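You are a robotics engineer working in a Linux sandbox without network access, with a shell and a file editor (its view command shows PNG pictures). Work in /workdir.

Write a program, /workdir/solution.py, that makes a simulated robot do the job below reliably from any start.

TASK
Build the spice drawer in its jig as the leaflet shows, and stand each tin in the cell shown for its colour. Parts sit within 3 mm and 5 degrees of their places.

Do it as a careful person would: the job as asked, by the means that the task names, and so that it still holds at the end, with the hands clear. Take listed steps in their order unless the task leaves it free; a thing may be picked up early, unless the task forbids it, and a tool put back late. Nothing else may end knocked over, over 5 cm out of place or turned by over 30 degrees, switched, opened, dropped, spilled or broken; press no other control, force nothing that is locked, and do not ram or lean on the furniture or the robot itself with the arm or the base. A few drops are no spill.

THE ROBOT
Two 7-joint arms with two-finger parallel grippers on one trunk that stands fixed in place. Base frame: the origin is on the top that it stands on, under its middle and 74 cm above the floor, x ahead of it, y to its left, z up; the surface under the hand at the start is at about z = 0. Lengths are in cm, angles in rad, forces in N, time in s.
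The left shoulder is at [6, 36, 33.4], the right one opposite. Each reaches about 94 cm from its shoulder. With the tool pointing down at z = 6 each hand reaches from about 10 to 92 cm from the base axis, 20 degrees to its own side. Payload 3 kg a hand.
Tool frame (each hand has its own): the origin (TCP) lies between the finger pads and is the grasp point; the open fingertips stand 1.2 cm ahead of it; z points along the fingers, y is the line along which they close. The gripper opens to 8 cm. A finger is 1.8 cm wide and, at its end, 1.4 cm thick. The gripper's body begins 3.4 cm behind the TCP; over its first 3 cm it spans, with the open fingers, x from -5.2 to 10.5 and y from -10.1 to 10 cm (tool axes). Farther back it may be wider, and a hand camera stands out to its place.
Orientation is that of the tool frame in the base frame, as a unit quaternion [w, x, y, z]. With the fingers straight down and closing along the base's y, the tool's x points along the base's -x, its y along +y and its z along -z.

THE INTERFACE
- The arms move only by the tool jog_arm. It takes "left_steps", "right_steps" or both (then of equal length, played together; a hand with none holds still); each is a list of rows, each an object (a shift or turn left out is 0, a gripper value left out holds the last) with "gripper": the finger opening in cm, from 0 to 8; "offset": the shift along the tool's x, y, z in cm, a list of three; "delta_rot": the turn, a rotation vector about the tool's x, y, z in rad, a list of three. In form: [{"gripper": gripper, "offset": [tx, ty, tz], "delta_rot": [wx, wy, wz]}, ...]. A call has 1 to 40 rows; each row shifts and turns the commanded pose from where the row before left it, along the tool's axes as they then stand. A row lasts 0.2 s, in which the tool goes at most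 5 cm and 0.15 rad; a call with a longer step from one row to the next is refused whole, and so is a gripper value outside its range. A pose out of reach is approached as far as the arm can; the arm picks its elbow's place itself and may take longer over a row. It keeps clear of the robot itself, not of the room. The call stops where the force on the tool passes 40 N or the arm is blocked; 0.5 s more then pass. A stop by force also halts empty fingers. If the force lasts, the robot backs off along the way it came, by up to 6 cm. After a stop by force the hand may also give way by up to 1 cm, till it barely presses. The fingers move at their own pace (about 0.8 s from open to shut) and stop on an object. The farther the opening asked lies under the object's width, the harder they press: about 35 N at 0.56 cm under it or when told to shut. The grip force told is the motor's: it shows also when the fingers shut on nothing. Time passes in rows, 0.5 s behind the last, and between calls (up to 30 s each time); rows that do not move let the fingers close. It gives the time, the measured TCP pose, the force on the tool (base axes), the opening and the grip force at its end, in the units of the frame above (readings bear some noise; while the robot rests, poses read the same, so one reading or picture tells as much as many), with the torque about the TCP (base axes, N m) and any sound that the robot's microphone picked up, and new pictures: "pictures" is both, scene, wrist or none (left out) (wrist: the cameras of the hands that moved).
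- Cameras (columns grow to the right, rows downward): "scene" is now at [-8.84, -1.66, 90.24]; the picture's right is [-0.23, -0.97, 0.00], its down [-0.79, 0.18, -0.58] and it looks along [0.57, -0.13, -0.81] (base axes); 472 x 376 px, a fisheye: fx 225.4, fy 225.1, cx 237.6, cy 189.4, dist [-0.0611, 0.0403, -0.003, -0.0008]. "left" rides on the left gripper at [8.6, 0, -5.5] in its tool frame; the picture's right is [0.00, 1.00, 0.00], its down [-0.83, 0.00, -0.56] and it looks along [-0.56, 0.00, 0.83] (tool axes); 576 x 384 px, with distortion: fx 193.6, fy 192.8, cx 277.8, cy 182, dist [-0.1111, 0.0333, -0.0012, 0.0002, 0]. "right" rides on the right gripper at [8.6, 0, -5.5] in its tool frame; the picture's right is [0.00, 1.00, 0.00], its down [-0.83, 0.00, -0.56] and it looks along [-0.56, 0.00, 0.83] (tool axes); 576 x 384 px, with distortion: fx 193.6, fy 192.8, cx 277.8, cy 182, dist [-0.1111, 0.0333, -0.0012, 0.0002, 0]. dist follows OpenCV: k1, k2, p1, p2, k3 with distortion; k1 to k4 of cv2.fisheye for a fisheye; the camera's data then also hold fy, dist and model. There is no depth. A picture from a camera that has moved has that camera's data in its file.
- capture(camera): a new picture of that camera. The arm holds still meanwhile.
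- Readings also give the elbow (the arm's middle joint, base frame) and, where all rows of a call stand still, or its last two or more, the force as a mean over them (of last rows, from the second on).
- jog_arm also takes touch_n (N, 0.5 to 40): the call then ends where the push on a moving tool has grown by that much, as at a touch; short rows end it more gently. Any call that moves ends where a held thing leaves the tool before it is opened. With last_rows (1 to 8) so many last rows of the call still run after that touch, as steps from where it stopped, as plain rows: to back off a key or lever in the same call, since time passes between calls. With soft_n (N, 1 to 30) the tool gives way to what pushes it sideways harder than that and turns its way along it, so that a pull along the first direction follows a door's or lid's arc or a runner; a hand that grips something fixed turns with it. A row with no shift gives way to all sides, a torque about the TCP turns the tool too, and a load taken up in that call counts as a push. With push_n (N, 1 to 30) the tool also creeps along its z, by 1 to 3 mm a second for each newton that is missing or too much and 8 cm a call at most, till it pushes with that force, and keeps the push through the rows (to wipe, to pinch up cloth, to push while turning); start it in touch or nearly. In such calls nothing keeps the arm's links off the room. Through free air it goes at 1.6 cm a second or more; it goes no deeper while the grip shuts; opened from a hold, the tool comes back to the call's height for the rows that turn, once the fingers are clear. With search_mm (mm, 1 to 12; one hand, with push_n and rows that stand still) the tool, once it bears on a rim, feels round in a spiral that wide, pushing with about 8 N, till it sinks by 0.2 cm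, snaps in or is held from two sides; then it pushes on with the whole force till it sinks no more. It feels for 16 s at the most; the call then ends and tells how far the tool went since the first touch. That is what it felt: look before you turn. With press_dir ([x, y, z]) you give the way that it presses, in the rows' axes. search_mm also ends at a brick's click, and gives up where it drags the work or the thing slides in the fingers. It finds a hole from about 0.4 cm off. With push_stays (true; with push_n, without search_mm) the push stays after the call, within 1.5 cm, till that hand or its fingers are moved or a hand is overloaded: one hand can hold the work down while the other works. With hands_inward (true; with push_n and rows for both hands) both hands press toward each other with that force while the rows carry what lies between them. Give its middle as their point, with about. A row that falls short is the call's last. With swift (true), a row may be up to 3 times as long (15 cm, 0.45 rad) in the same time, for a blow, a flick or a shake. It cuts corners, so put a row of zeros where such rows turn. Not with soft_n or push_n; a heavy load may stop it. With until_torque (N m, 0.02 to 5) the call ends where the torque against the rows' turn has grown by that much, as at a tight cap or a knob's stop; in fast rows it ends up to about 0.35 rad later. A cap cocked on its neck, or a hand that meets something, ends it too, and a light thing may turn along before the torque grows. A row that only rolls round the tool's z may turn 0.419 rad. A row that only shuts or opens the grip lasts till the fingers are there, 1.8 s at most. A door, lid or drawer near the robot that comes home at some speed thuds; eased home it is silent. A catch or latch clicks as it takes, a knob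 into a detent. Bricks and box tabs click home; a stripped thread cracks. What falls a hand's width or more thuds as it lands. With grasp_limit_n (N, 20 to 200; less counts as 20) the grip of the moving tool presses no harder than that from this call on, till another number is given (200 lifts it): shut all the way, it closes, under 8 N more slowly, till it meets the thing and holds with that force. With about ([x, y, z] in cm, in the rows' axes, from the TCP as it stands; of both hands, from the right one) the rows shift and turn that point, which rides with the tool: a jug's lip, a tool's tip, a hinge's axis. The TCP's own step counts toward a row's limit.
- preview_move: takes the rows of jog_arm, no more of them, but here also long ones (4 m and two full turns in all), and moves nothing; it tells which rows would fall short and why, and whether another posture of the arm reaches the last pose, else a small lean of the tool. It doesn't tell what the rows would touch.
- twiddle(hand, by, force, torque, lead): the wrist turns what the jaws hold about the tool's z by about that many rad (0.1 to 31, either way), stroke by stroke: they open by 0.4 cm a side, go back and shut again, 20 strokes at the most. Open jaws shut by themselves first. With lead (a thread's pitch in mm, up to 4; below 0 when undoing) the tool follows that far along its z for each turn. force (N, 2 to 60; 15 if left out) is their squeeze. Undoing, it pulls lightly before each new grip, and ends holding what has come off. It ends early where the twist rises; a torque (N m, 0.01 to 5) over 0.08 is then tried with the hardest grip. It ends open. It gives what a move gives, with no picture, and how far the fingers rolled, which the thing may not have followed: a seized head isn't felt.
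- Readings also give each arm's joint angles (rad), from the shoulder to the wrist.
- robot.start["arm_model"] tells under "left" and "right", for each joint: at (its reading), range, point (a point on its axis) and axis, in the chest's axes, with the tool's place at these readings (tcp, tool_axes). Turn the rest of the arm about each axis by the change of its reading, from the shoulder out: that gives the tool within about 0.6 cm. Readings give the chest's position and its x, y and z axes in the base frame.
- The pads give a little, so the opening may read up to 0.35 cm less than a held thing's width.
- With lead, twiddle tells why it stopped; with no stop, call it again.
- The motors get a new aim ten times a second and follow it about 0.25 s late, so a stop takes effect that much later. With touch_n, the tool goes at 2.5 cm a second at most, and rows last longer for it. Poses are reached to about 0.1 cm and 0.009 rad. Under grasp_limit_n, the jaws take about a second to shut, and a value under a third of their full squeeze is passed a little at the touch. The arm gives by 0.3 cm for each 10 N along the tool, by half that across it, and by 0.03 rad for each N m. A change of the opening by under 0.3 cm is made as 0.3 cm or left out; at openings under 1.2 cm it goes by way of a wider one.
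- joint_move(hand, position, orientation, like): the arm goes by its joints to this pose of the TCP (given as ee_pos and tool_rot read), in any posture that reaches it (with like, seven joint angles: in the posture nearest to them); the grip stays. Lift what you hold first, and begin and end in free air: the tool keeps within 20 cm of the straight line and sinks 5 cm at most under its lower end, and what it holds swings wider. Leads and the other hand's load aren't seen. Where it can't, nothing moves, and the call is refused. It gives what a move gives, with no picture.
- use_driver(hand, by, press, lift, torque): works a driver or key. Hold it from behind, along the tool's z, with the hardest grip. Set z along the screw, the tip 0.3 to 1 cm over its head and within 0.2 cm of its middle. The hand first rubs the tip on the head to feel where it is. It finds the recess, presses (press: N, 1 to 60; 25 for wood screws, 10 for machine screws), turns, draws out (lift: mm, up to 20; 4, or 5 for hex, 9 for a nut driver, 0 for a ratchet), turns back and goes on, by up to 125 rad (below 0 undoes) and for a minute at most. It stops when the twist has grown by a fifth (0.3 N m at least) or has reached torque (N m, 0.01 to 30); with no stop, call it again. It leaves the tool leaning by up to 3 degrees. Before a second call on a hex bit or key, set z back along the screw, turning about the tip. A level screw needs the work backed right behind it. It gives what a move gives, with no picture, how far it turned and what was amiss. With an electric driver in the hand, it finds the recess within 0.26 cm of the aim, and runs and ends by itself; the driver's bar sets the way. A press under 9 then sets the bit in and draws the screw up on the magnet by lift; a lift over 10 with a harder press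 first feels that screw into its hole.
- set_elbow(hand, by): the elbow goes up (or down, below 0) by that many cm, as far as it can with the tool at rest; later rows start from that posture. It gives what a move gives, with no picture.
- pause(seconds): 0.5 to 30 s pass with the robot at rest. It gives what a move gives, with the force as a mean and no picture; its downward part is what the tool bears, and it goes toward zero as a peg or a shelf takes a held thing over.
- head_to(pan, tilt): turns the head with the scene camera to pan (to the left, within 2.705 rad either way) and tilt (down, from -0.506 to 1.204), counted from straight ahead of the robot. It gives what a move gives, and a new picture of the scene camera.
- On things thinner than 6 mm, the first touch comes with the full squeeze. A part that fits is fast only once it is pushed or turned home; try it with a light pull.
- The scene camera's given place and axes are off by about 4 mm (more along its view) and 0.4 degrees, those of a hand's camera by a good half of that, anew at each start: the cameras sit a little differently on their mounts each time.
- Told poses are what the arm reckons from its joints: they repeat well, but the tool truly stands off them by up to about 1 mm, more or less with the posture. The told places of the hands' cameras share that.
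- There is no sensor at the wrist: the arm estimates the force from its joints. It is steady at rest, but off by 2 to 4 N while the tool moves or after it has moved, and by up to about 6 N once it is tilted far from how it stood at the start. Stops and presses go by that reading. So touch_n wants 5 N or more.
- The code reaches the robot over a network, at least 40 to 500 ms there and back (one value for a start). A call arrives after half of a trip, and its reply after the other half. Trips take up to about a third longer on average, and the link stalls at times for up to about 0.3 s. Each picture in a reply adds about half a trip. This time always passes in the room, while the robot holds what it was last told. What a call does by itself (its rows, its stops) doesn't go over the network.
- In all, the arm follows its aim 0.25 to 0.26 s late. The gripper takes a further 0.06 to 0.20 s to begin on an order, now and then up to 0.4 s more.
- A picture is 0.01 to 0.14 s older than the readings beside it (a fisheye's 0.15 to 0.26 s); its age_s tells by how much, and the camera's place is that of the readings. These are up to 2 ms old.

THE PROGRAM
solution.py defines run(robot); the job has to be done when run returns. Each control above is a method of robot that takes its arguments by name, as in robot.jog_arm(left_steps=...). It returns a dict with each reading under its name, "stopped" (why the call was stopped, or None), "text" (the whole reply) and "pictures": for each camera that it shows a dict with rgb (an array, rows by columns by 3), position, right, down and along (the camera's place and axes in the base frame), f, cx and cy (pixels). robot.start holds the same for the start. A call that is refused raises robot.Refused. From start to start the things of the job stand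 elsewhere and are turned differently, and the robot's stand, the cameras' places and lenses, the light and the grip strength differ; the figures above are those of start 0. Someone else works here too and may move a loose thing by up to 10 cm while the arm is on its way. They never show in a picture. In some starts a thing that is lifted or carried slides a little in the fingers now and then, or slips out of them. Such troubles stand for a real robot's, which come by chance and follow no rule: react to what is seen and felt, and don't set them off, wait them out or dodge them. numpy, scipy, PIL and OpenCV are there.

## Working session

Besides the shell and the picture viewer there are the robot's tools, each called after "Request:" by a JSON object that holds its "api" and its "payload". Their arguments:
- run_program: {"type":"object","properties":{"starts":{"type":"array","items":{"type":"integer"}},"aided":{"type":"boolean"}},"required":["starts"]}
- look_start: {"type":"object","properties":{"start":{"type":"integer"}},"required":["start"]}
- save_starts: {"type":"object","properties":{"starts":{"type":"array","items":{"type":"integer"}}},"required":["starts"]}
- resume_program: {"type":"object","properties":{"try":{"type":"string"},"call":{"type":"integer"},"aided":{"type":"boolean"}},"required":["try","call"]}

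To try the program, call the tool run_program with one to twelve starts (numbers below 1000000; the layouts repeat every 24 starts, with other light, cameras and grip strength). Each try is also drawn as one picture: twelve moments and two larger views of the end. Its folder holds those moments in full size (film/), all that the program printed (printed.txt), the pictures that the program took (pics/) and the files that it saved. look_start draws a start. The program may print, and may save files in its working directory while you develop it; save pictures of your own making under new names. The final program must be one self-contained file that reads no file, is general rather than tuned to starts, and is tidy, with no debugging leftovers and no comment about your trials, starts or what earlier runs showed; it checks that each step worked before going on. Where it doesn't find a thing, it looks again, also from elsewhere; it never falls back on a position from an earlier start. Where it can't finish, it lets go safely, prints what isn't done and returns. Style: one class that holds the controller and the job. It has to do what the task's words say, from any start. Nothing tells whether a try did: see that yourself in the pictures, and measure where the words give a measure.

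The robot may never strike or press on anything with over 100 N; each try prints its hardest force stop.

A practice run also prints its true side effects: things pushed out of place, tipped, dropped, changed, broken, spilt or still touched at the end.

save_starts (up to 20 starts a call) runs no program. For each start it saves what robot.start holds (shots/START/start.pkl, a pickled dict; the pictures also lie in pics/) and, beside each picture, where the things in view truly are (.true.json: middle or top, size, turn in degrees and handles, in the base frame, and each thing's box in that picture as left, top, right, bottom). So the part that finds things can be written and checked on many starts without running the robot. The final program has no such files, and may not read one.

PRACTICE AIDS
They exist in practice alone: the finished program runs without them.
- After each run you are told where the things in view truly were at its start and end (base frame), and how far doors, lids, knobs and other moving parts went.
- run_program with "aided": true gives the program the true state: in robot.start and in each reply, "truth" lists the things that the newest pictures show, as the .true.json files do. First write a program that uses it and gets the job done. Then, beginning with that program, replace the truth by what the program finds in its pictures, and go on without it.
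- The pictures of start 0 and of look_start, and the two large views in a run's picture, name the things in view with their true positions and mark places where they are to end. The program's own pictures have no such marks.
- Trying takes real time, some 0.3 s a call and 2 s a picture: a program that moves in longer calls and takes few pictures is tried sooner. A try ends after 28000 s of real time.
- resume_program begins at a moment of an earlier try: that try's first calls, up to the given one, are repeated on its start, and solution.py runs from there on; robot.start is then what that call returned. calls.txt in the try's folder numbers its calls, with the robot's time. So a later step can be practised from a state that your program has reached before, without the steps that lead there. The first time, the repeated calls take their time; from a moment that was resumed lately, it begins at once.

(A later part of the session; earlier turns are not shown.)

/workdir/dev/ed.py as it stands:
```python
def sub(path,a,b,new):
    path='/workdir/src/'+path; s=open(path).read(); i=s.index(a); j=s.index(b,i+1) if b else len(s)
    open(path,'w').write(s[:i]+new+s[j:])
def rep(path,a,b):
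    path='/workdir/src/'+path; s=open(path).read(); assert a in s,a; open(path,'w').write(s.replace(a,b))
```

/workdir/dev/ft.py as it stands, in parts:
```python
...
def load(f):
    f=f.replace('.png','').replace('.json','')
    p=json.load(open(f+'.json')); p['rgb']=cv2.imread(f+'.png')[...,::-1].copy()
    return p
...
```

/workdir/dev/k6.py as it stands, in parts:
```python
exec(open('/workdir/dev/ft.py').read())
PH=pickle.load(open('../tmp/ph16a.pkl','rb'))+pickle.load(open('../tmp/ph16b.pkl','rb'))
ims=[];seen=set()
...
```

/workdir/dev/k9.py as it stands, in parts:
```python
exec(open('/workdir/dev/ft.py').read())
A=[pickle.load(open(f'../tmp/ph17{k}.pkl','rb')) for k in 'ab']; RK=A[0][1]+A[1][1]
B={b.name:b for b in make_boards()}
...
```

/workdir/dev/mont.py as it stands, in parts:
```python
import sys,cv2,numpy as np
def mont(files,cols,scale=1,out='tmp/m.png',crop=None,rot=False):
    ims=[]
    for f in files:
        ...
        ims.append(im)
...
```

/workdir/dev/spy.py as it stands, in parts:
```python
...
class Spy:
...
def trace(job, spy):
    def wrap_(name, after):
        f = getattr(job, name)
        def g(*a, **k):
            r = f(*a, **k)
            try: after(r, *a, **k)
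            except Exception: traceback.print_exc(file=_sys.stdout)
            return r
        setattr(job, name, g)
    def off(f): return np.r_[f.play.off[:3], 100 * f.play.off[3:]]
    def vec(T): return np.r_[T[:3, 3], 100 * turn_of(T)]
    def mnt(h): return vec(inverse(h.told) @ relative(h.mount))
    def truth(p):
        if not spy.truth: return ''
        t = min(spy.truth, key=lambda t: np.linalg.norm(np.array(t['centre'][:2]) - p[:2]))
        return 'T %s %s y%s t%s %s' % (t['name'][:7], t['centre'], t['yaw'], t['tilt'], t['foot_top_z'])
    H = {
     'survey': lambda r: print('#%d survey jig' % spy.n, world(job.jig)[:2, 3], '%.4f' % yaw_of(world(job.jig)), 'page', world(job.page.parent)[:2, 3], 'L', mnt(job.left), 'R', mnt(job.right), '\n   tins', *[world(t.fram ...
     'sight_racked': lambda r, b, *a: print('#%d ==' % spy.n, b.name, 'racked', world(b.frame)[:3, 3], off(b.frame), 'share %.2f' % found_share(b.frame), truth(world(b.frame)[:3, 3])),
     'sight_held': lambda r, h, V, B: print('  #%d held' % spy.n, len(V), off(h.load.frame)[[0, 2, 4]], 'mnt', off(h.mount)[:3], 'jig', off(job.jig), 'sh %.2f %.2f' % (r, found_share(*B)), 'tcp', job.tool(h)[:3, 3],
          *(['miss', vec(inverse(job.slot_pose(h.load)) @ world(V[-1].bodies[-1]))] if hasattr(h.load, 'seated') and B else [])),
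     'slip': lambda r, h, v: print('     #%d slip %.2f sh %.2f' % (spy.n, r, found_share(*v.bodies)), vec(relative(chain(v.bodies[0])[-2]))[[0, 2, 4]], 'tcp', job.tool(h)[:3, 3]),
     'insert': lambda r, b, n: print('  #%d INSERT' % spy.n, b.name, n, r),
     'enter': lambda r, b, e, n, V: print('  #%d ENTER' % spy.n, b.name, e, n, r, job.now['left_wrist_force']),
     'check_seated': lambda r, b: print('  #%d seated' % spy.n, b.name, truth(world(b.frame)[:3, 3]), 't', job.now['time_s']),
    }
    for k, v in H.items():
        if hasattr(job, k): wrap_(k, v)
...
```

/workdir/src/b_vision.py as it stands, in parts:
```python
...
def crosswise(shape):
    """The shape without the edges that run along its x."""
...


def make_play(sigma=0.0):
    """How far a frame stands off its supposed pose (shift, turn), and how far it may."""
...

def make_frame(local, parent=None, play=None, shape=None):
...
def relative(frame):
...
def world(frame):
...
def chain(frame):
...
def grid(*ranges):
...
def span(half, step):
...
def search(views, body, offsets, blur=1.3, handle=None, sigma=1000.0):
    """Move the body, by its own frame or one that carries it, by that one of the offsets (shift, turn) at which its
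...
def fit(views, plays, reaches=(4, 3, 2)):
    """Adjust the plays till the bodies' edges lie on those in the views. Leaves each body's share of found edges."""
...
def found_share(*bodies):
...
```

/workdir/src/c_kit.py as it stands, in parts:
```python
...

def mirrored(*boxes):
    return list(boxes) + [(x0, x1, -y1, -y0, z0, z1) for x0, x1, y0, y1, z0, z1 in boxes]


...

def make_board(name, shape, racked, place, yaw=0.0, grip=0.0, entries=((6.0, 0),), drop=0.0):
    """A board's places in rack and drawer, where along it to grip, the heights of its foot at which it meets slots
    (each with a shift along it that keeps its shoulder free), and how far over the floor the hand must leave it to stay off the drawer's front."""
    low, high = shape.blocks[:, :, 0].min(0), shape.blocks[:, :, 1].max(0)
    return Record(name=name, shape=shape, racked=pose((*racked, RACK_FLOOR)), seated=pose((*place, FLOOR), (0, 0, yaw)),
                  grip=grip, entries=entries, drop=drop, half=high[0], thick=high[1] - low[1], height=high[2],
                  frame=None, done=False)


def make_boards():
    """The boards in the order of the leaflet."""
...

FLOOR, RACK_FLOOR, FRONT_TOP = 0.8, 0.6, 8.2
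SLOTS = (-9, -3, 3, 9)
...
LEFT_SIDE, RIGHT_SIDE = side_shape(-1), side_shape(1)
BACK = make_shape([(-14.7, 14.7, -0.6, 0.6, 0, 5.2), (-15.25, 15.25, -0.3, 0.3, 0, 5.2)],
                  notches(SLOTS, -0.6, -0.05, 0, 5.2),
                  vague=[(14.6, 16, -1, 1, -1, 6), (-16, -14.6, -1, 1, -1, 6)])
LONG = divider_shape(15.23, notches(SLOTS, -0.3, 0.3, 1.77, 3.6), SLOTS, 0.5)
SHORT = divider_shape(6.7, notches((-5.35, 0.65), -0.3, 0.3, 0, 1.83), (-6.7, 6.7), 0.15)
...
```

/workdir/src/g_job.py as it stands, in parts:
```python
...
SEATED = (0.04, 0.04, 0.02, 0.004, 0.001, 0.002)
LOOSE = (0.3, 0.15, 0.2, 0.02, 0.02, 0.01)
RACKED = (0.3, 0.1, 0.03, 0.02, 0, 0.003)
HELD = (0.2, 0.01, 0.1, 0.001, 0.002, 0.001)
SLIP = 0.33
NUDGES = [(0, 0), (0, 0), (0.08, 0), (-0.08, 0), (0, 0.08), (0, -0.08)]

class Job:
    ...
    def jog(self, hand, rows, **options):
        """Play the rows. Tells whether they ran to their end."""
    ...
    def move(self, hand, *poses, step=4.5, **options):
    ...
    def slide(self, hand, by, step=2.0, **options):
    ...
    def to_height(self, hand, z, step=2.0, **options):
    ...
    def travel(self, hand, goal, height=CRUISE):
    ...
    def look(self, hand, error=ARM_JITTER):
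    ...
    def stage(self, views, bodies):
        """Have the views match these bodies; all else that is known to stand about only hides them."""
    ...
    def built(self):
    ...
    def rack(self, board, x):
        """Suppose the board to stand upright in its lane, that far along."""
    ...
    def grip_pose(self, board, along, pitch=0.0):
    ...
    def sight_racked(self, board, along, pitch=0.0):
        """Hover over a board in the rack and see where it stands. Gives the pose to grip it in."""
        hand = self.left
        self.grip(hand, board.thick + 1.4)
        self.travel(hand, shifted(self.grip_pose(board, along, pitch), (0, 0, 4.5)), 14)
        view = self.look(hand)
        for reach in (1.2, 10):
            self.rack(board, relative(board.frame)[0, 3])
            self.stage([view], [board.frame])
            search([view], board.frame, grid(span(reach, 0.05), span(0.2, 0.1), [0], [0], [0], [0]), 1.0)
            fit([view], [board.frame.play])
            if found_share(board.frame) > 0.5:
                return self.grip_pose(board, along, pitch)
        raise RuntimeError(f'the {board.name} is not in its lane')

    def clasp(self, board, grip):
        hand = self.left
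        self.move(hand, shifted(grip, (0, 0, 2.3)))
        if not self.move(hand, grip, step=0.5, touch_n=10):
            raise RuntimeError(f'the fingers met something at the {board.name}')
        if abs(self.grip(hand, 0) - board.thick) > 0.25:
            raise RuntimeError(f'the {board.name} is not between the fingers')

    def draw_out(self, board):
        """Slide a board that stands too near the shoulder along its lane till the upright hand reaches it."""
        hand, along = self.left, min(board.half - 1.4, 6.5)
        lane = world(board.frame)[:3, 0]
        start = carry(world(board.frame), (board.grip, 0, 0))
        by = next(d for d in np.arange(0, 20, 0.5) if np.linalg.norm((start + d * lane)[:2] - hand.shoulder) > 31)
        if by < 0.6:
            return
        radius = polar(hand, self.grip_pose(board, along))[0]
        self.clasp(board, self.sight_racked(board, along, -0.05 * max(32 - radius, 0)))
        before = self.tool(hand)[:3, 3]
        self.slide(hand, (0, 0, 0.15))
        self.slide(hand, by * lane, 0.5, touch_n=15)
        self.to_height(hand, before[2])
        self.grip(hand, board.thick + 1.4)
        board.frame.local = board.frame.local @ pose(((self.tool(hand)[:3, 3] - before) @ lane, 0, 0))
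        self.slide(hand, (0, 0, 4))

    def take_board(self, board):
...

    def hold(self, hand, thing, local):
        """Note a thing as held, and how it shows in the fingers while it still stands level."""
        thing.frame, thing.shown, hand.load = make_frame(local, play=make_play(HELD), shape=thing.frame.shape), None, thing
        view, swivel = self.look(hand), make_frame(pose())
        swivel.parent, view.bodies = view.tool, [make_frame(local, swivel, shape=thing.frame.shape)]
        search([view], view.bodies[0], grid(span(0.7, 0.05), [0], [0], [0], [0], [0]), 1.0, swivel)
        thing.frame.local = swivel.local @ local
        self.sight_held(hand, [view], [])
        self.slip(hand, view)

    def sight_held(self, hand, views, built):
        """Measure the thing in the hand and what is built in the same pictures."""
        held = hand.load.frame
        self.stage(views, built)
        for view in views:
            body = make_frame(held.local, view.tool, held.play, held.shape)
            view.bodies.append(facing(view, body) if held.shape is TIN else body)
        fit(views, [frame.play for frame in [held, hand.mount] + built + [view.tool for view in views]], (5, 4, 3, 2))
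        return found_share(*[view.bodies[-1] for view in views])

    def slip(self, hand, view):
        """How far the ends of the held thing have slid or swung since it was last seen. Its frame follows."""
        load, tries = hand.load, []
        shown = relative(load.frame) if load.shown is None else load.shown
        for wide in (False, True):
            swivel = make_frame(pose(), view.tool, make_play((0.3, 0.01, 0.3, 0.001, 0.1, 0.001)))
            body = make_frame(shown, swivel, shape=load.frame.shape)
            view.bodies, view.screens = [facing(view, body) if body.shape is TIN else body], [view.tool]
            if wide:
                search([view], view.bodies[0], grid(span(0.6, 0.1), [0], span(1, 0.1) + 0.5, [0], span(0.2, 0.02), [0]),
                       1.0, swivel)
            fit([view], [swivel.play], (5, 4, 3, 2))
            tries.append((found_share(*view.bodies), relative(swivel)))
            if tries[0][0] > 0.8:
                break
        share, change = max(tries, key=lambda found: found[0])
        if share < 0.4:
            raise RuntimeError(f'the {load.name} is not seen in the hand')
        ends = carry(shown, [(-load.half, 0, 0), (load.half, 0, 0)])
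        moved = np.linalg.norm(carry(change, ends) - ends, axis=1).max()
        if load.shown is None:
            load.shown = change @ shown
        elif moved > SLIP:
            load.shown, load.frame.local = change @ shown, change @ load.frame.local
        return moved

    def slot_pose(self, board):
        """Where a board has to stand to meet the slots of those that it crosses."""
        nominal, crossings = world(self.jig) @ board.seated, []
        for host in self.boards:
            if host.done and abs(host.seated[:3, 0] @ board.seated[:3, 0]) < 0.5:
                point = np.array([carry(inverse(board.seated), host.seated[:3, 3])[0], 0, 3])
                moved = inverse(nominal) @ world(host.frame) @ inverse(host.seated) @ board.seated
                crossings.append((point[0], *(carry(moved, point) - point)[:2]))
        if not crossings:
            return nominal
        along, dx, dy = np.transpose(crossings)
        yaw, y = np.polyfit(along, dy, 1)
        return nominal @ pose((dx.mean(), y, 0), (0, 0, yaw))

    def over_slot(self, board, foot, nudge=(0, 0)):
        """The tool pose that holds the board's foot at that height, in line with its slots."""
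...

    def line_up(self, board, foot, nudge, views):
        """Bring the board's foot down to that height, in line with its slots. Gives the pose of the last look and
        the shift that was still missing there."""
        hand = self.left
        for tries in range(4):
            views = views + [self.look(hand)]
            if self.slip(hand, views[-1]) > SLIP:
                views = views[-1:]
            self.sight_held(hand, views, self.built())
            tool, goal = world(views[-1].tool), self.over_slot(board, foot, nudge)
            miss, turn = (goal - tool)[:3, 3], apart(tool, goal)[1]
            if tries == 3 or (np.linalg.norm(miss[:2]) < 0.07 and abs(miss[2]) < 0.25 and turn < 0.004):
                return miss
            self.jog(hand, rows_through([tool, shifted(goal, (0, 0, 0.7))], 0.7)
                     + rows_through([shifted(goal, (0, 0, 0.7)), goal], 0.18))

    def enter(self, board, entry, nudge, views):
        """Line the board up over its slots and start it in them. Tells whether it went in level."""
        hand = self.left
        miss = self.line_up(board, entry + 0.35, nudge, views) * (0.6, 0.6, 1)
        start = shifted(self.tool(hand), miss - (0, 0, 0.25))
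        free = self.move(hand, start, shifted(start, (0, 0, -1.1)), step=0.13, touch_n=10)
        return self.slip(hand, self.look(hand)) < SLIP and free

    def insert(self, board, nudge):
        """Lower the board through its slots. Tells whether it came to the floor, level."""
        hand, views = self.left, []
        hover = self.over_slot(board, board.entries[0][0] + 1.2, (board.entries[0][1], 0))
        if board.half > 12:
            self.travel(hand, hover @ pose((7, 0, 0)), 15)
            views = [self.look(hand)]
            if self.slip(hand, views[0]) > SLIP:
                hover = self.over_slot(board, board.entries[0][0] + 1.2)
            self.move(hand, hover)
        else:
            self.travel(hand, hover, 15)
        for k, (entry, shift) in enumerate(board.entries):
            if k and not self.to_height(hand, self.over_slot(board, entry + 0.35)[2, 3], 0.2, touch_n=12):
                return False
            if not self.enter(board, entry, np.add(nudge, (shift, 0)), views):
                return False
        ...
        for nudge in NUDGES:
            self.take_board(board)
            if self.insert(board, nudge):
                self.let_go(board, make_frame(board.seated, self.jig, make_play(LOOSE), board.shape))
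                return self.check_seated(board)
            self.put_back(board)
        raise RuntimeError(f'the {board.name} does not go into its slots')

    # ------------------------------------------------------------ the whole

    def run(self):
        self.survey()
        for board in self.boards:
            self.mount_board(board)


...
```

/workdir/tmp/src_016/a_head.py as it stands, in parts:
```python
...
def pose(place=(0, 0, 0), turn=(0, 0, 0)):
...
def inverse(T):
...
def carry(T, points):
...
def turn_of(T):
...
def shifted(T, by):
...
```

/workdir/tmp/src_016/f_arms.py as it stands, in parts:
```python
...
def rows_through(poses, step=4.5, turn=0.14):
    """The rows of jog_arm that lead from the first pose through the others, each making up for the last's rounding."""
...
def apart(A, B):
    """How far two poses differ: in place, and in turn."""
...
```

```bash
cd /workdir/dev && cat > k7.py <<'EOF'
exec(open('/workdir/dev/ft.py').read())
PH=pickle.load(open('../tmp/ph16a.pkl','rb'))+pickle.load(open('../tmp/ph16b.pkl','rb'))+sum([pickle.load(open(f'../tmp/ph17{k}.pkl','rb'))[0] for k in 'ab'],[])
B={b.name:b for b in make_boards()}
np.set_printoptions(precision=2,formatter={'float':lambda x:'%5.2f'%x})
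def est(v,shape,shown,sig,wide=None,ssig=None,fshape=None):
    sw=make_frame(pose(),v.tool,make_play(sig)); body=make_frame(shown,sw,shape=shape); v.bodies,v.screens=[body],[v.tool]
    if wide is not None: search([v],body,wide,1.0,sw,np.array(ssig))
    body.shape=fshape or shape
    fit([v],[sw.play],(3,2)); return relative(sw),found_share(body)
t0=time.time()
W=grid(span(.6,.05),[0],span(.6,.15)+.3,[0],span(.15,.015),[0])
for p in PH[int(sys.argv[1])::2]:
    b=B[p['name']]; V=p['views']
    for v in V: v.rgb=v.rgb.astype(np.float32)
    T,sh=est(V[0],crosswise(b.shape),p['local'],HELD,grid(span(1,.05),[0],[0],[0],[0],[0]),.3,b.shape); L=T@p['local']
    line='%s%s %s %d %s'%(p['run'][1:3],p['run'][9:],p['name'][:7],V[0].n,T[[0,2],3])
    for nm,shape in (('all',b.shape),('crs',crosswise(b.shape))):
        out=[]
        for v in V:
            T,sh=est(v,shape,L,(.1,.01,.05,.001,.02,.001),W,(.1,1,.05,1,.02,1),b.shape); e=carry(L,[(-b.half,0,0),(b.half,0,0)]); m=np.linalg.norm(carry(T,e)-e,axis=1).max()
            out.append('%d'%(10*m+.5) if m<.35 else '[%d:%.2f,%.2f,%.3f]'%(v.n,T[0,3],T[2,3],turn_of(T)[1]))
        line+=' | '+' '.join(out)
    print(line)
print(time.time()-t0)
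EOF
python k7.py 0 > ../tmp/a.txt & python k7.py 1 > ../tmp/b.txt; wait; sort ../tmp/a.txt ../tmp/b.txt
```

```text
160 back 126 [-0.02  0.02] | 1 1 0 1 1 2 | 1 1 0 1 1 2
160 front l 172 [-0.05 -0.02] | 0 2 1 1 0 2 1 1 | 0 1 0 1 0 1 1 1
160 left si 60 [-0.04  0.03] | 1 [64:-0.19,0.14,-0.016] 1 1 1 [72:-0.06,0.13,-0.034] 0 0 0 0 | 1 1 1 1 1 1 0 0 0 0
160 rear lo 149 [-0.17 -0.01] | [149:0.16,-0.19,-0.017] 2 2 2 2 1 | [149:0.16,-0.19,-0.017] 2 2 3 2 1
160 right s 91 [-0.06  0.07] | 0 0 1 1 1 1 1 0 0 0 1 0 | 0 0 1 1 1 1 1 0 0 0 1 0
160 short d 204 [-0.33 -0.03] | 1 1 1 1 [214:0.04,-0.15,-0.056] | 1 1 1 1 [214:0.04,-0.15,-0.056]
160 short d 228 [-0.18  0.01] | 0 1 0 [236:-0.11,-0.17,-0.049] | 0 1 0 1
160 short d 251 [-0.49 -0.02] | 0 0 1 3 1 [263:0.03,-0.17,-0.053] | 0 0 0 0 1 [263:0.03,-0.17,-0.053]
160 short d 277 [-0.27 -0.02] | 1 1 1 1 1 | 1 1 1 1 2
160 short d 301 [-0.40 -0.01] | 0 [305:0.07,0.00,0.038] 2 0 2 1 | 0 0 0 0 0 1
160 short d 327 [-0.39 -0.03] | 0 0 3 1 1 2 | 0 0 1 1 0 [339:-0.00,-0.16,-0.074]
166 back 114 [-0.04  0.02] | 0 [118:0.01,-0.13,-0.051] 1 1 1 0 [128:-0.04,-0.12,-0.051] | 0 0 1 1 1 0 0
166 back 142 [ 0.04  0.01] | 0 0 0 0 0 0 0 [158:0.00,-0.13,-0.045] | 0 0 0 0 0 0 0 0
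166 back 172 [ 0.04  0.00] | 0 0 1 1 1 0 [186:-0.01,-0.27,-0.072] | 0 0 0 1 1 0 [186:-0.01,-0.27,-0.072]
166 back 200 [ 0.03  0.00] | 0 0 1 0 1 0 1 [216:-0.01,-0.14,-0.043] | 0 0 1 1 1 1 1 0
166 back 230 [ 0.01 -0.00] | 0 1 1 1 1 1 1 [246:-0.05,-0.15,-0.056] | 0 1 1 1 1 1 1 1
166 back 260 [ 0.01  0.02] | 0 0 0 0 0 0 0 [276:0.01,-0.13,-0.043] | 0 0 0 0 0 0 0 0
166 left si 48 [-0.01  0.04] | 1 1 1 1 1 1 1 1 1 1 1 0 | 1 1 1 1 1 1 0 0 1 1 0 0
166 right s 83 [-0.03  0.04] | 0 0 0 0 0 0 0 0 0 1 | 0 0 0 0 0 0 0 0 0 1
168 back 146 [-0.01 -0.00] | 1 0 1 1 1 1 2 | 1 1 1 1 1 0 2
168 front l 220 [ 0.48  0.01] | [220:-0.36,0.22,-0.037] [224:0.25,0.20,0.020] 3 3 3 3 [234:0.13,0.31,0.056] | [220:0.13,0.03,0.038] 3 3 3 3 3 [234:0.14,0.43,0.088]
168 left si 60 [-0.06 -0.02] | 0 1 0 1 1 1 1 1 1 2 | 0 1 0 1 1 1 1 1 0 2
168 rear lo 183 [-0.20  0.00] | 3 [187:0.15,-0.03,0.017] [189:0.15,-0.03,0.018] [191:0.15,-0.04,0.018] [193:0.15,-0.03,0.020] [195:0.14,-0.01,0.026] [197:0.14,-0.02,0.024] | 0 [187:0.15,-0.02,0.021] 2 [191:0.15,-0.04,0.018] [193:0.15,-0.03,0.020] [195:0.14,-0.01,0.026] [197:0.14,-0.02,0.024]
168 right s 103 [-0.01 -0.05] | 1 0 0 1 1 1 0 0 0 2 | 0 0 1 1 1 1 1 0 0 2
170 back 172 [-0.02  0.01] | 1 1 1 1 1 0 2 | 1 1 1 1 0 1 2
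170 front l 224 [-0.10  0.02] | 3 1 3 3 3 1 1 1 | 3 1 3 3 2 1 1 1
170 left si 60 [-0.09  0.02] | 1 1 1 [68:-0.23,0.15,-0.014] [70:-0.22,0.15,-0.014] 2 2 [76:-0.05,0.02,-0.028] 3 3 3 [84:-0.06,0.02,-0.030] | 1 1 1 1 0 [72:-0.05,-0.13,-0.054] 2 0 3 3 [82:-0.04,0.06,-0.031] [84:-0.16,0.12,-0.037]
170 rear lo 197 [-0.05 -0.03] | 1 2 2 2 2 2 2 2 | 1 [201:0.00,0.11,0.026] 3 1 1 1 1 [213:0.11,-0.01,0.028]
170 right s 107 [-0.06  0.03] | 0 0 0 0 0 0 1 [123:-0.05,0.02,-0.057] | 0 0 0 0 0 0 1 [123:-0.05,0.02,-0.058]
170 right s 137 [ 0.01 -0.03] | 0 0 1 1 1 1 1 1 1 0 1 1 | 0 0 1 1 1 1 1 1 1 0 1 1
170 short d 256 [-0.08  0.01] | 0 2 1 1 1 3 0 1 | 0 0 2 1 1 0 0 1
170 short d 283 [-0.03  0.04] | 1 0 1 1 2 1 1 [299:0.01,0.27,0.019] 3 2 1 1 | 1 0 1 1 1 1 1 [299:0.04,0.30,0.055] 2 2 1 1
170 short d 318 [ 0.09 -0.02] | 1 [322:-0.44,-0.17,-0.030] [324:-0.45,-0.15,-0.000] [326:-0.60,0.29,0.061] [328:-0.63,0.15,0.042] [330:-0.55,-0.30,-0.092] | 1 1 1 1 [328:-0.65,-0.13,0.017] 2
170 short d 344 [-0.05  0.01] | 1 1 2 0 0 [356:0.04,0.29,0.049] [358:0.04,0.29,0.047] 2 0 | 1 0 0 0 0 1 0 2 0
170 short d 376 [-0.01 -0.04] | 1 1 1 1 1 1 0 0 2 2 2 0 | 1 1 1 1 1 1 0 0 0 0 2 0
170 short d 411 [-0.04  0.00] | 0 2 0 1 0 3 1 1 0 2 1 1 | 0 1 0 1 0 1 1 1 0 1 1 1
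176 back 108 [-0.02 -0.00] | 1 1 1 2 2 1 [122:-0.02,0.02,-0.035] [124:-0.02,0.02,-0.050] | 1 1 1 0 0 0 [122:-0.02,0.02,-0.035] [124:-0.02,0.02,-0.050]
176 left si 48 [ 0.03  0.04] | 1 2 1 1 1 1 2 2 1 1 | 1 2 1 1 1 1 2 2 1 1
176 right s 79 [-0.04  0.02] | 0 1 0 0 0 0 0 0 0 | 0 1 0 0 0 0 0 0 0
178 back 143 [-0.00 -0.00] | 0 1 1 1 1 1 1 1 | 0 1 1 1 1 1 1 1
178 front l 221 [ 0.04 -0.06] | 0 1 1 1 1 1 [235:0.04,0.02,0.027] 1 | 0 1 1 1 1 1 [235:0.04,0.02,0.027] 1
178 left si 60 [-0.07 -0.03] | 0 1 0 0 0 0 0 0 1 1 | 0 1 0 0 0 0 0 0 1 1
178 rear lo 182 [-0.00 -0.04] | 0 2 1 1 1 1 0 1 | 0 [186:0.03,-0.11,-0.018] 1 [190:0.02,-0.11,-0.019] 0 0 0 1
178 right s 103 [-0.03 -0.09] | 0 0 1 1 1 0 0 2 | 0 0 1 1 1 0 1 2
178 short d 253 [ 0.02 -0.04] | 0 3 0 1 1 1 | 0 1 0 0 0 0
178 short d 279 [ 0.02 -0.05] | 1 1 1 0 | 1 0 0 0
178 short d 301 [-0.01 -0.02] | 0 2 1 3 2 3 0 1 | 0 1 0 1 3 3 0 1
178 short d 328 [-0.01  0.07] | 2 1 1 1 1 [340:0.05,0.15,-0.058] | 1 1 0 1 0 2
178 short d 354 [-0.01  0.08] | 1 1 2 2 2 2 2 [370:0.04,0.29,0.013] 2 1 | 1 1 1 1 1 1 0 [370:0.03,-0.02,-0.047] 2 1
178 short d 397 [ 0.04  0.09] | 2 0 1 1 0 0 3 0 2 | 1 0 1 1 1 0 3 0 2
178 short d 438 [ 0.03 -0.01] | 0 0 0 0 0 0 0 0 1 0 | 0 0 0 0 0 0 0 0 1 0
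41.88069224357605
42.991830825805664
```

```bash
cd /workdir/dev && python - <<'EOF'
from ed import *
sub('g_job.py',"        view = self.look(hand)\n        for reach in (1.2, 10):","    def clasp",'''        view, x = self.look(hand), relative(board.frame)[0, 3]
        for reach in (1.5, 10):
            self.rack(board, x)
            self.stage([view], [board.frame])
            search([view], board.frame, grid([0], span(0.25, 0.05), [0], [0], [0], [0]), 1.0)
            view.bodies = [make_frame(pose(), board.frame, shape=crosswise(board.shape))]
            search([view], view.bodies[0], grid(span(reach, 0.05), [0], [0], [0], [0], [0]), 1.0, board.frame, reach / 3)
            view.bodies = [board.frame]
            fit([view], [board.frame.play])
            if found_share(board.frame) > 0.45:
                return self.grip_pose(board, along, pitch)
        raise RuntimeError(f'the {board.name} is not in its lane')

''')
rep('g_job.py','''        self.slide(hand, (0, 0, 0.15))
        self.slide(hand, by * lane, 0.5, touch_n=15)
        self.to_height(hand, before[2])
''','''        self.slide(hand, by * lane + (0, 0, 0.1), 0.5, touch_n=15)
''')
sub('g_job.py','    def hold(','    def sight_held(','''    def hold(self, hand, thing, local):
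        """Note a thing as held, and how it shows in the fingers while it still stands level."""
        thing.frame, hand.load = make_frame(local, play=make_play(HELD), shape=thing.frame.shape), thing
        view = self.look(hand)
        self.sight_held(hand, [view], [])
        thing.shown = relative(thing.frame)
        thing.shown = self.slip(thing, view, np.zeros((1, 6))) @ thing.shown

''')
sub('g_job.py','    def slip(','    def slot_pose(','''    def slip(self, board, view, offsets):
        """How a board has moved in the fingers, by these offsets or close to one, since it was taken."""
        swivel = make_frame(pose(), view.tool, make_play((0.1, 0.01, 0.05, 0.001, 0.02, 0.001)))
        body = make_frame(board.shown, swivel, shape=crosswise(board.shape))
        view.bodies, view.screens = [body], [view.tool]
        search([view], body, offsets, 1.0, swivel, np.array([0.1, 1, 0.05, 1, 0.02, 1]))
        body.shape = board.shape
        fit([view], [swivel.play], (3, 2))
        return relative(swivel)

    def sits_fast(self, board, view):
        """Whether the board is still as it was taken. A short one shows too little of how it is tilted."""
        change = self.slip(board, view, grid(span(0.6, 0.05), [0], span(0.6, 0.15) + 0.3, [0], span(0.15, 0.015), [0]))
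        return (found_share(*view.bodies) > 0.45 and abs(change[0, 3]) < 0.25 and abs(change[2, 3]) < 0.4
                and abs(turn_of(change)[1]) < (0.032 if board.half > 10 else 0.085))

''')
sub('g_job.py','    def line_up(','    # ------------------------------------------------------------ the whole','''    def line_up(self, board, foot, nudge, views):
        """Bring the board's foot to that height, in line with its slots. Gives the shift that is still missing, or
        None where the board has moved in the fingers."""
        hand, ends = self.left, grid((-board.half, board.half), [0], [0])
        for tries in range(4):
            views = views + [self.look(hand)]
            if not self.sits_fast(board, views[-1]):
                return None
            self.sight_held(hand, views, self.built())
            tool, goal = world(views[-1].tool), self.over_slot(board, foot, nudge)
            miss = carry(goal @ relative(board.frame), ends) - carry(tool @ relative(board.frame), ends)
            if tries == 3 or np.all(np.abs(miss) < (0.08, 0.08, 0.25)):
                return miss.mean(0)
            above = shifted(goal, (0, 0, 0.7))
            self.jog(hand, rows_through([tool, above], 0.7) + rows_through([above, goal], 0.18))

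    def enter(self, board, entry, nudge, views):
        """Line the board up over its slots and start it in them. Tells whether it went in level."""
        hand, held = self.left, relative(board.frame)
        miss = self.line_up(board, entry + 0.35, nudge, views)
        if miss is None:
            return False
        hover = shifted(self.tool(hand), miss * (0.6, 0.6, 1)) @ held
        way = [hover @ pose((x, 0, z), (0, pitch, 0)) @ inverse(held) for x, z, pitch in board.way_in]
        return self.move(hand, *way, step=0.13, touch_n=15) and self.sits_fast(board, self.look(hand))

    def insert(self, board, nudge):
        """Lower the board through its slots as far as it goes freely. Tells whether it has entered them all."""
        hand, views = self.left, []
        hover = self.over_slot(board, board.entries[0][0] + 1.2, (board.entries[0][1], 0))
        if board.half > 12:
            self.travel(hand, hover @ pose((7, 0, 0)), 15)
            views = [self.look(hand)]
            self.move(hand, hover)
        else:
            self.travel(hand, hover, 15)
        for k, (entry, shift) in enumerate(board.entries):
            if k and not self.to_height(hand, self.over_slot(board, entry + 0.35)[2, 3], 0.2, touch_n=12):
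                return False
            if not self.enter(board, entry, np.add(nudge, (shift, 0)), views):
                return False
        self.to_height(hand, self.over_slot(board, FLOOR + board.drop)[2, 3], 0.2, touch_n=12)
        return True

    def put_back(self, board):
        """Stand the held board in its lane again, which levels it."""
        hand = self.left
        self.to_height(hand, 17, 0.4)
        self.travel(hand, shifted(board.taken, (0, 0, 6.5)))
        self.slide(hand, (0, 0, -6.7), 0.25, touch_n=12)
        self.let_go(board, board.lane)

    def let_go(self, board, frame):
        self.grip(self.left, board.thick + 1.2)
        self.left.load, board.frame = None, frame
        self.to_height(self.left, 11)

    def press_home(self, board):
        """Press on a board with shut fingers, and feel whether its top is down where it belongs."""
        hand = self.left
        top = self.grip_pose(board, board.grip) @ pose((0, 0, -1.8))
        self.grip(hand, 0)
        if apart(self.tool(hand), top)[0] > 6 or apart(self.tool(hand), top)[1] > 0.1:
            self.travel(hand, shifted(top, (0, 0, 5)), 12)
        self.move(hand, shifted(top, (0, 0, 3)), step=1, touch_n=12)
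        for force in (12, 28):
            self.to_height(hand, top[2, 3] - force / 20, 0.25, touch_n=force)
            seated = self.tool(hand)[2, 3] < top[2, 3] + 0.25
            if seated:
                break
        self.to_height(hand, 11)
        if not seated:
            raise RuntimeError(f'the {board.name} does not sit in its place')

    def mount_board(self, board):
        for nudge in NUDGES:
            self.take_board(board)
            if self.insert(board, nudge):
                self.let_go(board, make_frame(board.seated, self.jig, make_play(SEATED), board.shape))
                self.press_home(board)
                board.done = True
                return
            self.put_back(board)
            for host in self.hosts(board):
                self.press_home(host)
        raise RuntimeError(f'the {board.name} does not go into its slots')

''')
sub('g_job.py','    def slot_pose(','        if not crossings','''    def hosts(self, board):
        """The boards in the drawer that this one crosses."""
        return [host for host in self.boards if host.done and abs(host.seated[:3, 0] @ board.seated[:3, 0]) < 0.5]

    def slot_pose(self, board):
        """Where a board has to stand to meet the slots of those that it crosses."""
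        nominal, crossings = world(self.jig) @ board.seated, []
        for host in self.hosts(board):
            point = np.array([carry(inverse(board.seated), host.seated[:3, 3])[0], 0, 3])
            moved = inverse(nominal) @ world(host.frame) @ inverse(host.seated) @ board.seated
            crossings.append((point[0], *(carry(moved, point) - point)[:2]))
''')
rep('g_job.py','SLIP = 0.33\n','')
rep('g_job.py','LOOSE = (0.3, 0.15, 0.2, 0.02, 0.02, 0.01)\n','')
rep('g_job.py','HELD = (0.2,','HELD = (0.12,')
sub('c_kit.py','def make_board(','FLOOR, RACK_FLOOR','''def make_board(name, shape, racked, place, yaw=0.0, grip=0.0, entries=((6.0, 0),), way_in=STRAIGHT_IN, drop=0.0):
    """A board with its places in rack and drawer, and how it is handled.

    grip: where along it the fingers go. entries: the heights of its foot at which it meets slots, each with a shift
    along it that keeps its shoulder free. way_in: its shifts along and down, and its tilts, from just over a slot on.
    drop: how far over the floor the hand must leave it to stay off the drawer's front."""
    low, high = shape.blocks[:, :, 0].min(0), shape.blocks[:, :, 1].max(0)
    return Record(name=name, shape=shape, half=high[0], thick=high[1] - low[1], height=high[2],
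                  racked=pose((*racked, RACK_FLOOR)), seated=pose((*place, FLOOR), (0, 0, yaw)),
                  grip=grip, entries=entries, way_in=way_in, drop=drop, frame=None, done=False)


def make_boards():
    """The boards in the order of the leaflet."""
    across, groove_and_fork = -np.pi / 2, ((FRONT_TOP, 0.25), (3.7, -0.02))
    return [make_board('left side', LEFT_SIDE, (7.1, 21.5), (9.6, 15.3), grip=-1.0, entries=groove_and_fork),
            make_board('right side', RIGHT_SIDE, (7.1, 25.2), (9.6, -15.3), grip=-1.0, entries=groove_and_fork),
            make_board('back', BACK, (7.5, 28.9), (17.6, 0), across, way_in=ONE_END_FIRST),
            make_board('rear long divider', LONG, (7.5, 32.6), (11.3, 0), across),
            make_board('front long divider', LONG, (7.5, 36.3), (5.3, 0), across, drop=1.3)] + [
        make_board(f'short divider {k + 1}', SHORT, racked, (10.65, 6 * k - 9), grip=2.15, entries=((6.0, -0.1), (2.6, 0)))
        for k, racked in enumerate([(15.9, 40), (15.9, 43.7), (-1, 40), (-1, 43.7)])]


''')
rep('c_kit.py','def mirrored(','''STRAIGHT_IN = [(0, -0.25, 0), (0, -1.25, 0)]
ONE_END_FIRST = [(-0.25, 0.05, 0.012), (-0.25, -0.35, 0.025), (0.12, -0.35, 0.025), (0.12, -0.75, 0), (0, -1.25, 0)]


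def mirrored(''')
s=open('spy.py').read()
a=s.index("     'slip':"); b=s.index("     'insert':")
s=s[:a]+"""     'sits_fast': lambda r, b, v: print('     #%d slip %s sh %.2f' % (spy.n, r, found_share(*v.bodies)), vec(relative(chain(v.bodies[0])[-2]))[[0, 2, 4]], 'tcp', job.tool(job.left)[:3, 3], '' if r else '!!'),
"""+s[b:]
s=s.replace("'check_seated'","'press_home'")
open('spy.py','w').write(s)
EOF
cd ..; ./mk.sh dev/spy.py; cd dev; timeout 100 python rp.py 017_start6 70 | tail -12 | cut -c1-150
```

```text
     #56 slip True sh 0.94 [-0.01  0.01 -0.28] tcp [38.98 12.29 13.22] 
  #56 held 3 [-0.   -0.06 -0.16] mnt [ 0.03 -0.   -0.  ] jig [0.07 0.05 0.02 0.13 0.06 0.19] sh 0.91 0.97 tcp [38.98 12.29 13.22] miss [ 0.22 -0.01  7
     #58 slip True sh 0.97 [-0.01  0.01 -0.13] tcp [38.95 12.27 11.85] 
  #58 ENTER left side 8.2 [0.25 0.  ] True [-0.4, 0.3, -2.5]
     #60 slip True sh 0.99 [ 0.01  0.01 -0.56] tcp [38.96 12.26  8.73] 
  #60 held 1 [-0.03 -0.08 -0.05] mnt [ 0.02 -0.01  0.01] jig [0.08 0.01 0.06 0.16 0.1  0.07] sh 0.99 0.94 tcp [38.96 12.26  8.73] miss [ 0.16  0.05  3
     #62 slip True sh 0.98 [ 0.    0.02 -0.7 ] tcp [38.87 12.28  8.79] 
  #62 held 2 [-0.02 -0.08 -0.09] mnt [ 0.02 -0.01  0.01] jig [0.08 0.01 0.08 0.24 0.14 0.04] sh 0.98 0.94 tcp [38.87 12.28  8.79] miss [ 0.05  0.    3
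     #64 slip True sh 0.99 [ 0.    0.02 -0.73] tcp [38.87 12.25  8.8 ] 
  #64 ENTER left side 3.7 [-0.02  0.  ] True [-0.7, -0.1, -1.6]
  #65 INSERT left side (0, 0) True
DIVERGED at 66 capture jog_arm
```

Request:
{"api": "run_program", "payload": {"starts": [6,7,17,5], "aided": true}}

```text
start 6: the program ran to its end; ended at 681 s after 353 calls; force stops 0; side effects: none; picture: runs/018_start6/film.png
truly, at the start (base frame, cm): drawer side middle [37.1, 18.5, 3.2], turned 0.0 degrees; drawer side middle [37.1, 22.2, 3.2], turned 0.0 degrees; drawer back middle [37.5, 25.9, 3.2], turned 0.0 degrees; long divider middle [37.5, 29.6, 2.4], turned 0.0 degrees; long divider middle [37.5, 33.3, 2.4], turned 0.0 degrees; short divider middle [29.0, 37.0, 2.4], turned 0.0 degrees; short divider middle [29.0, 40.7, 2.4], turned 0.0 degrees; short divider middle [45.9, 37.0, 2.4], turned 0.0 degrees; short divider middle [45.9, 40.7, 2.4], turned 0.0 degrees; paprika tin middle [37.5, -55.6, 3.5], turned 14.0 degrees; sage tin middle [48.4, -52.8, 3.5], turned 61.0 degrees; turmeric tin middle [9.8, -10.8, 3.5], turned 91.0 degrees; pepper tin middle [41.3, -32.2, 3.5], turned -156.0 degrees; mace tin middle [22.1, -47.5, 3.5], turned 97.0 degrees; juniper tin middle [20.7, -30.0, 3.5], turned -160.0 degrees; salt tin middle [29.1, -25.1, 3.5], turned -96.0 degrees
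truly, at the end (base frame, cm): drawer side middle [39.6, 12.3, 3.4], turned 0.0 degrees; drawer side middle [39.5, -18.3, 3.4], turned 0.0 degrees; drawer back middle [47.5, -3.1, 3.4], turned -90.0 degrees; long divider middle [41.2, -3.1, 2.6], turned -90.0 degrees; long divider middle [35.2, -3.1, 2.6], turned -90.0 degrees; short divider middle [40.7, -0.1, 2.6], turned 0.0 degrees; short divider middle [40.6, 5.9, 2.6], turned 0.0 degrees; short divider middle [40.6, -12.1, 2.6], turned 0.0 degrees; short divider middle [40.6, -6.1, 2.6], turned 0.0 degrees; paprika tin middle [37.5, -55.6, 3.5], turned 14.0 degrees; sage tin middle [48.4, -52.8, 3.5], turned 61.0 degrees; turmeric tin middle [9.8, -10.8, 3.5], turned 91.0 degrees; pepper tin middle [41.3, -32.2, 3.5], turned -156.0 degrees; mace tin middle [22.1, -47.5, 3.5], turned 97.0 degrees; juniper tin middle [20.7, -30.0, 3.5], turned -160.0 degrees; salt tin middle [29.1, -25.1, 3.5], turned -96.0 degrees
END 9 0 cpu 72

start 7: the program ran to its end; ended at 546 s after 300 calls; force stops 0; side effects: none; picture: runs/018_start7/film.png
truly, at the start (base frame, cm): drawer side middle [37.1, 48.5, 3.2], turned 0.0 degrees; drawer side middle [37.1, 52.2, 3.2], turned 0.0 degrees; drawer back middle [37.5, 55.9, 3.2], turned 0.0 degrees; long divider middle [37.5, 59.6, 2.4], turned 0.0 degrees; long divider middle [37.5, 63.3, 2.4], turned 0.0 degrees; short divider middle [29.0, 67.0, 2.4], turned 0.0 degrees; short divider middle [29.0, 70.7, 2.4], turned 0.0 degrees; short divider middle [45.9, 67.0, 2.4], turned 0.0 degrees; short divider middle [45.9, 70.7, 2.4], turned 0.0 degrees; paprika tin middle [5.3, 13.3, 3.5], turned 154.0 degrees; sage tin middle [15.9, 20.1,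 3.5], turned -121.0 degrees; turmeric tin middle [40.0, 3.4, 3.5], turned -106.0 degrees; pepper tin middle [30.7, -3.5, 3.5], turned -117.0 degrees; mace tin middle [39.3, -9.5, 3.5], turned -112.0 degrees; juniper tin middle [46.9, -22.4, 3.5], turned -55.0 degrees; salt tin middle [25.1, -21.3, 3.5], turned 122.0 degrees
truly, at the end (base frame, cm): drawer side middle [39.6, 42.4, 3.4], turned 0.0 degrees; drawer side middle [39.5, 11.7, 3.4], turned 0.0 degrees; drawer back middle [47.6, 27.0, 3.4], turned -90.0 degrees; long divider middle [41.2, 27.1, 2.6], turned -90.0 degrees; long divider middle [35.2, 27.2, 2.6], turned -90.0 degrees; short divider middle [40.6, 30.1, 2.6], turned -1.0 degrees; short divider middle [40.7, 36.1, 2.6], turned -1.0 degrees; short divider middle [40.6, 18.1, 2.6], turned -1.0 degrees; short divider middle [40.6, 24.1, 2.6], turned -1.0 degrees; paprika tin middle [5.3, 13.3, 3.5], turned 154.0 degrees; sage tin middle [15.9, 20.1, 3.5], turned -121.0 degrees; turmeric tin middle [40.0, 3.4, 3.5], turned -106.0 degrees; pepper tin middle [30.7, -3.5, 3.5], turned -117.0 degrees; mace tin middle [39.3, -9.5, 3.5], turned -112.0 degrees; juniper tin middle [46.9, -22.4, 3.5], turned -55.0 degrees; salt tin middle [25.1, -21.3, 3.5], turned 122.0 degrees
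END 9 0 cpu 75

start 17: the program ran to its end; ended at 305 s after 193 calls; force stops 1, the hardest at 40 N; side effects: none; picture: runs/018_start17/film.png
truly, at the start (base frame, cm): drawer side middle [32.1, 18.5, 3.2], turned 0.0 degrees; drawer side middle [32.1, 22.2, 3.2], turned 0.0 degrees; drawer back middle [32.5, 25.9, 3.2], turned 0.0 degrees; long divider middle [32.5, 29.6, 2.4], turned 0.0 degrees; long divider middle [32.5, 33.3, 2.4], turned 0.0 degrees; short divider middle [24.0, 37.0, 2.4], turned 0.0 degrees; short divider middle [24.0, 40.7, 2.4], turned 0.0 degrees; short divider middle [40.9, 37.0, 2.4], turned 0.0 degrees; short divider middle [40.9, 40.7, 2.4], turned 0.0 degrees; paprika tin middle [0.3, -11.2, 3.5], turned -141.0 degrees; turmeric tin middle [11.3, -20.9, 3.5], turned -67.0 degrees; pepper tin middle [22.7, -28.5, 3.5], turned 65.0 degrees; mace tin middle [36.5, -28.7, 3.5], turned 117.0 degrees; juniper tin middle [52.1, -39.7, 3.5], turned -81.0 degrees; salt tin middle [40.3, -40.9, 3.5], turned 142.0 degrees; cloves tin middle [12.6, 9.2, 3.5], turned 151.0 degrees
truly, at the end (base frame, cm): drawer side middle [34.5, 12.3, 3.4], turned 0.0 degrees; drawer side middle [34.5, 22.2, 3.2], turned 0.0 degrees; drawer back middle [32.5, 25.9, 3.2], turned 0.0 degrees; long divider middle [32.5, 29.6, 2.4], turned 0.0 degrees; long divider middle [32.5, 33.3, 2.4], turned 0.0 degrees; short divider middle [24.0, 37.0, 2.4], turned 0.0 degrees; short divider middle [24.0, 40.7, 2.4], turned 0.0 degrees; short divider middle [40.9, 37.0, 2.4], turned 0.0 degrees; short divider middle [40.9, 40.7, 2.4], turned 0.0 degrees; paprika tin middle [0.3, -11.2, 3.5], turned -141.0 degrees; sage tin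 middle [22.8, -46.7, 3.5], turned 21.0 degrees; turmeric tin middle [11.3, -20.9, 3.5], turned -67.0 degrees; pepper tin middle [22.7, -28.5, 3.5], turned 65.0 degrees; mace tin middle [36.5, -28.7, 3.5], turned 117.0 degrees; juniper tin middle [52.1, -39.7, 3.5], turned -81.0 degrees; salt tin middle [40.3, -40.9, 3.5], turned 142.0 degrees
END 1 0 cpu 40 RuntimeError('the right side does not go into its slots')

start 5: the program ran to its end; ended at 199 s after 102 calls; force stops 0; side effects: none; picture: runs/018_start5/film.png
truly, at the start (base frame, cm): drawer side middle [37.1, 23.5, 3.2], turned 0.0 degrees; drawer side middle [37.1, 27.2, 3.2], turned 0.0 degrees; drawer back middle [37.5, 30.9, 3.2], turned 0.0 degrees; long divider middle [37.5, 34.6, 2.4], turned 0.0 degrees; long divider middle [37.5, 38.3, 2.4], turned 0.0 degrees; short divider middle [29.0, 42.0, 2.4], turned 0.0 degrees; short divider middle [29.0, 45.7, 2.4], turned 0.0 degrees; short divider middle [45.9, 42.0, 2.4], turned 0.0 degrees; short divider middle [45.9, 45.7, 2.4], turned 0.0 degrees; paprika tin middle [24.6, -23.5, 3.5], turned 174.0 degrees; sage tin middle [50.2, -25.2, 3.5], turned -146.0 degrees; turmeric tin middle [18.3, -37.5, 3.5], turned -5.0 degrees; pepper tin middle [7.1, -12.6, 3.5], turned -89.0 degrees; mace tin middle [25.2, -36.3, 3.5], turned -158.0 degrees; juniper tin middle [40.1, -43.1, 3.5], turned 139.0 degrees; salt tin middle [38.9, -19.9, 3.5], turned -80.0 degrees
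truly, at the end (base frame, cm): drawer side middle [39.5, 17.4, 3.4], turned 0.0 degrees; drawer side middle [43.7, 6.5, 3.4], turned -1.0 degrees; drawer back middle [37.5, 30.9, 3.2], turned 0.0 degrees; long divider middle [37.5, 34.6, 2.4], turned 0.0 degrees; long divider middle [37.5, 38.3, 2.4], turned 0.0 degrees; short divider middle [29.0, 42.0, 2.4], turned 0.0 degrees; short divider middle [29.0, 45.7, 2.4], turned 0.0 degrees; short divider middle [45.9, 42.0, 2.4], turned 0.0 degrees; short divider middle [45.9, 45.7, 2.4], turned 0.0 degrees; paprika tin middle [24.6, -23.5, 3.5], turned 174.0 degrees; sage tin middle [50.2, -25.2, 3.5], turned -146.0 degrees; turmeric tin middle [18.3, -37.5, 3.5], turned -5.0 degrees; pepper tin middle [7.1, -12.6, 3.5], turned -89.0 degrees; mace tin middle [25.2, -36.3, 3.5], turned -158.0 degrees; juniper tin middle [40.1, -43.1, 3.5], turned 139.0 degrees; salt tin middle [38.9, -19.9, 3.5], turned -80.0 degrees
END 1 0 cpu 39 RuntimeError('the left arm was stopped on its way')
```

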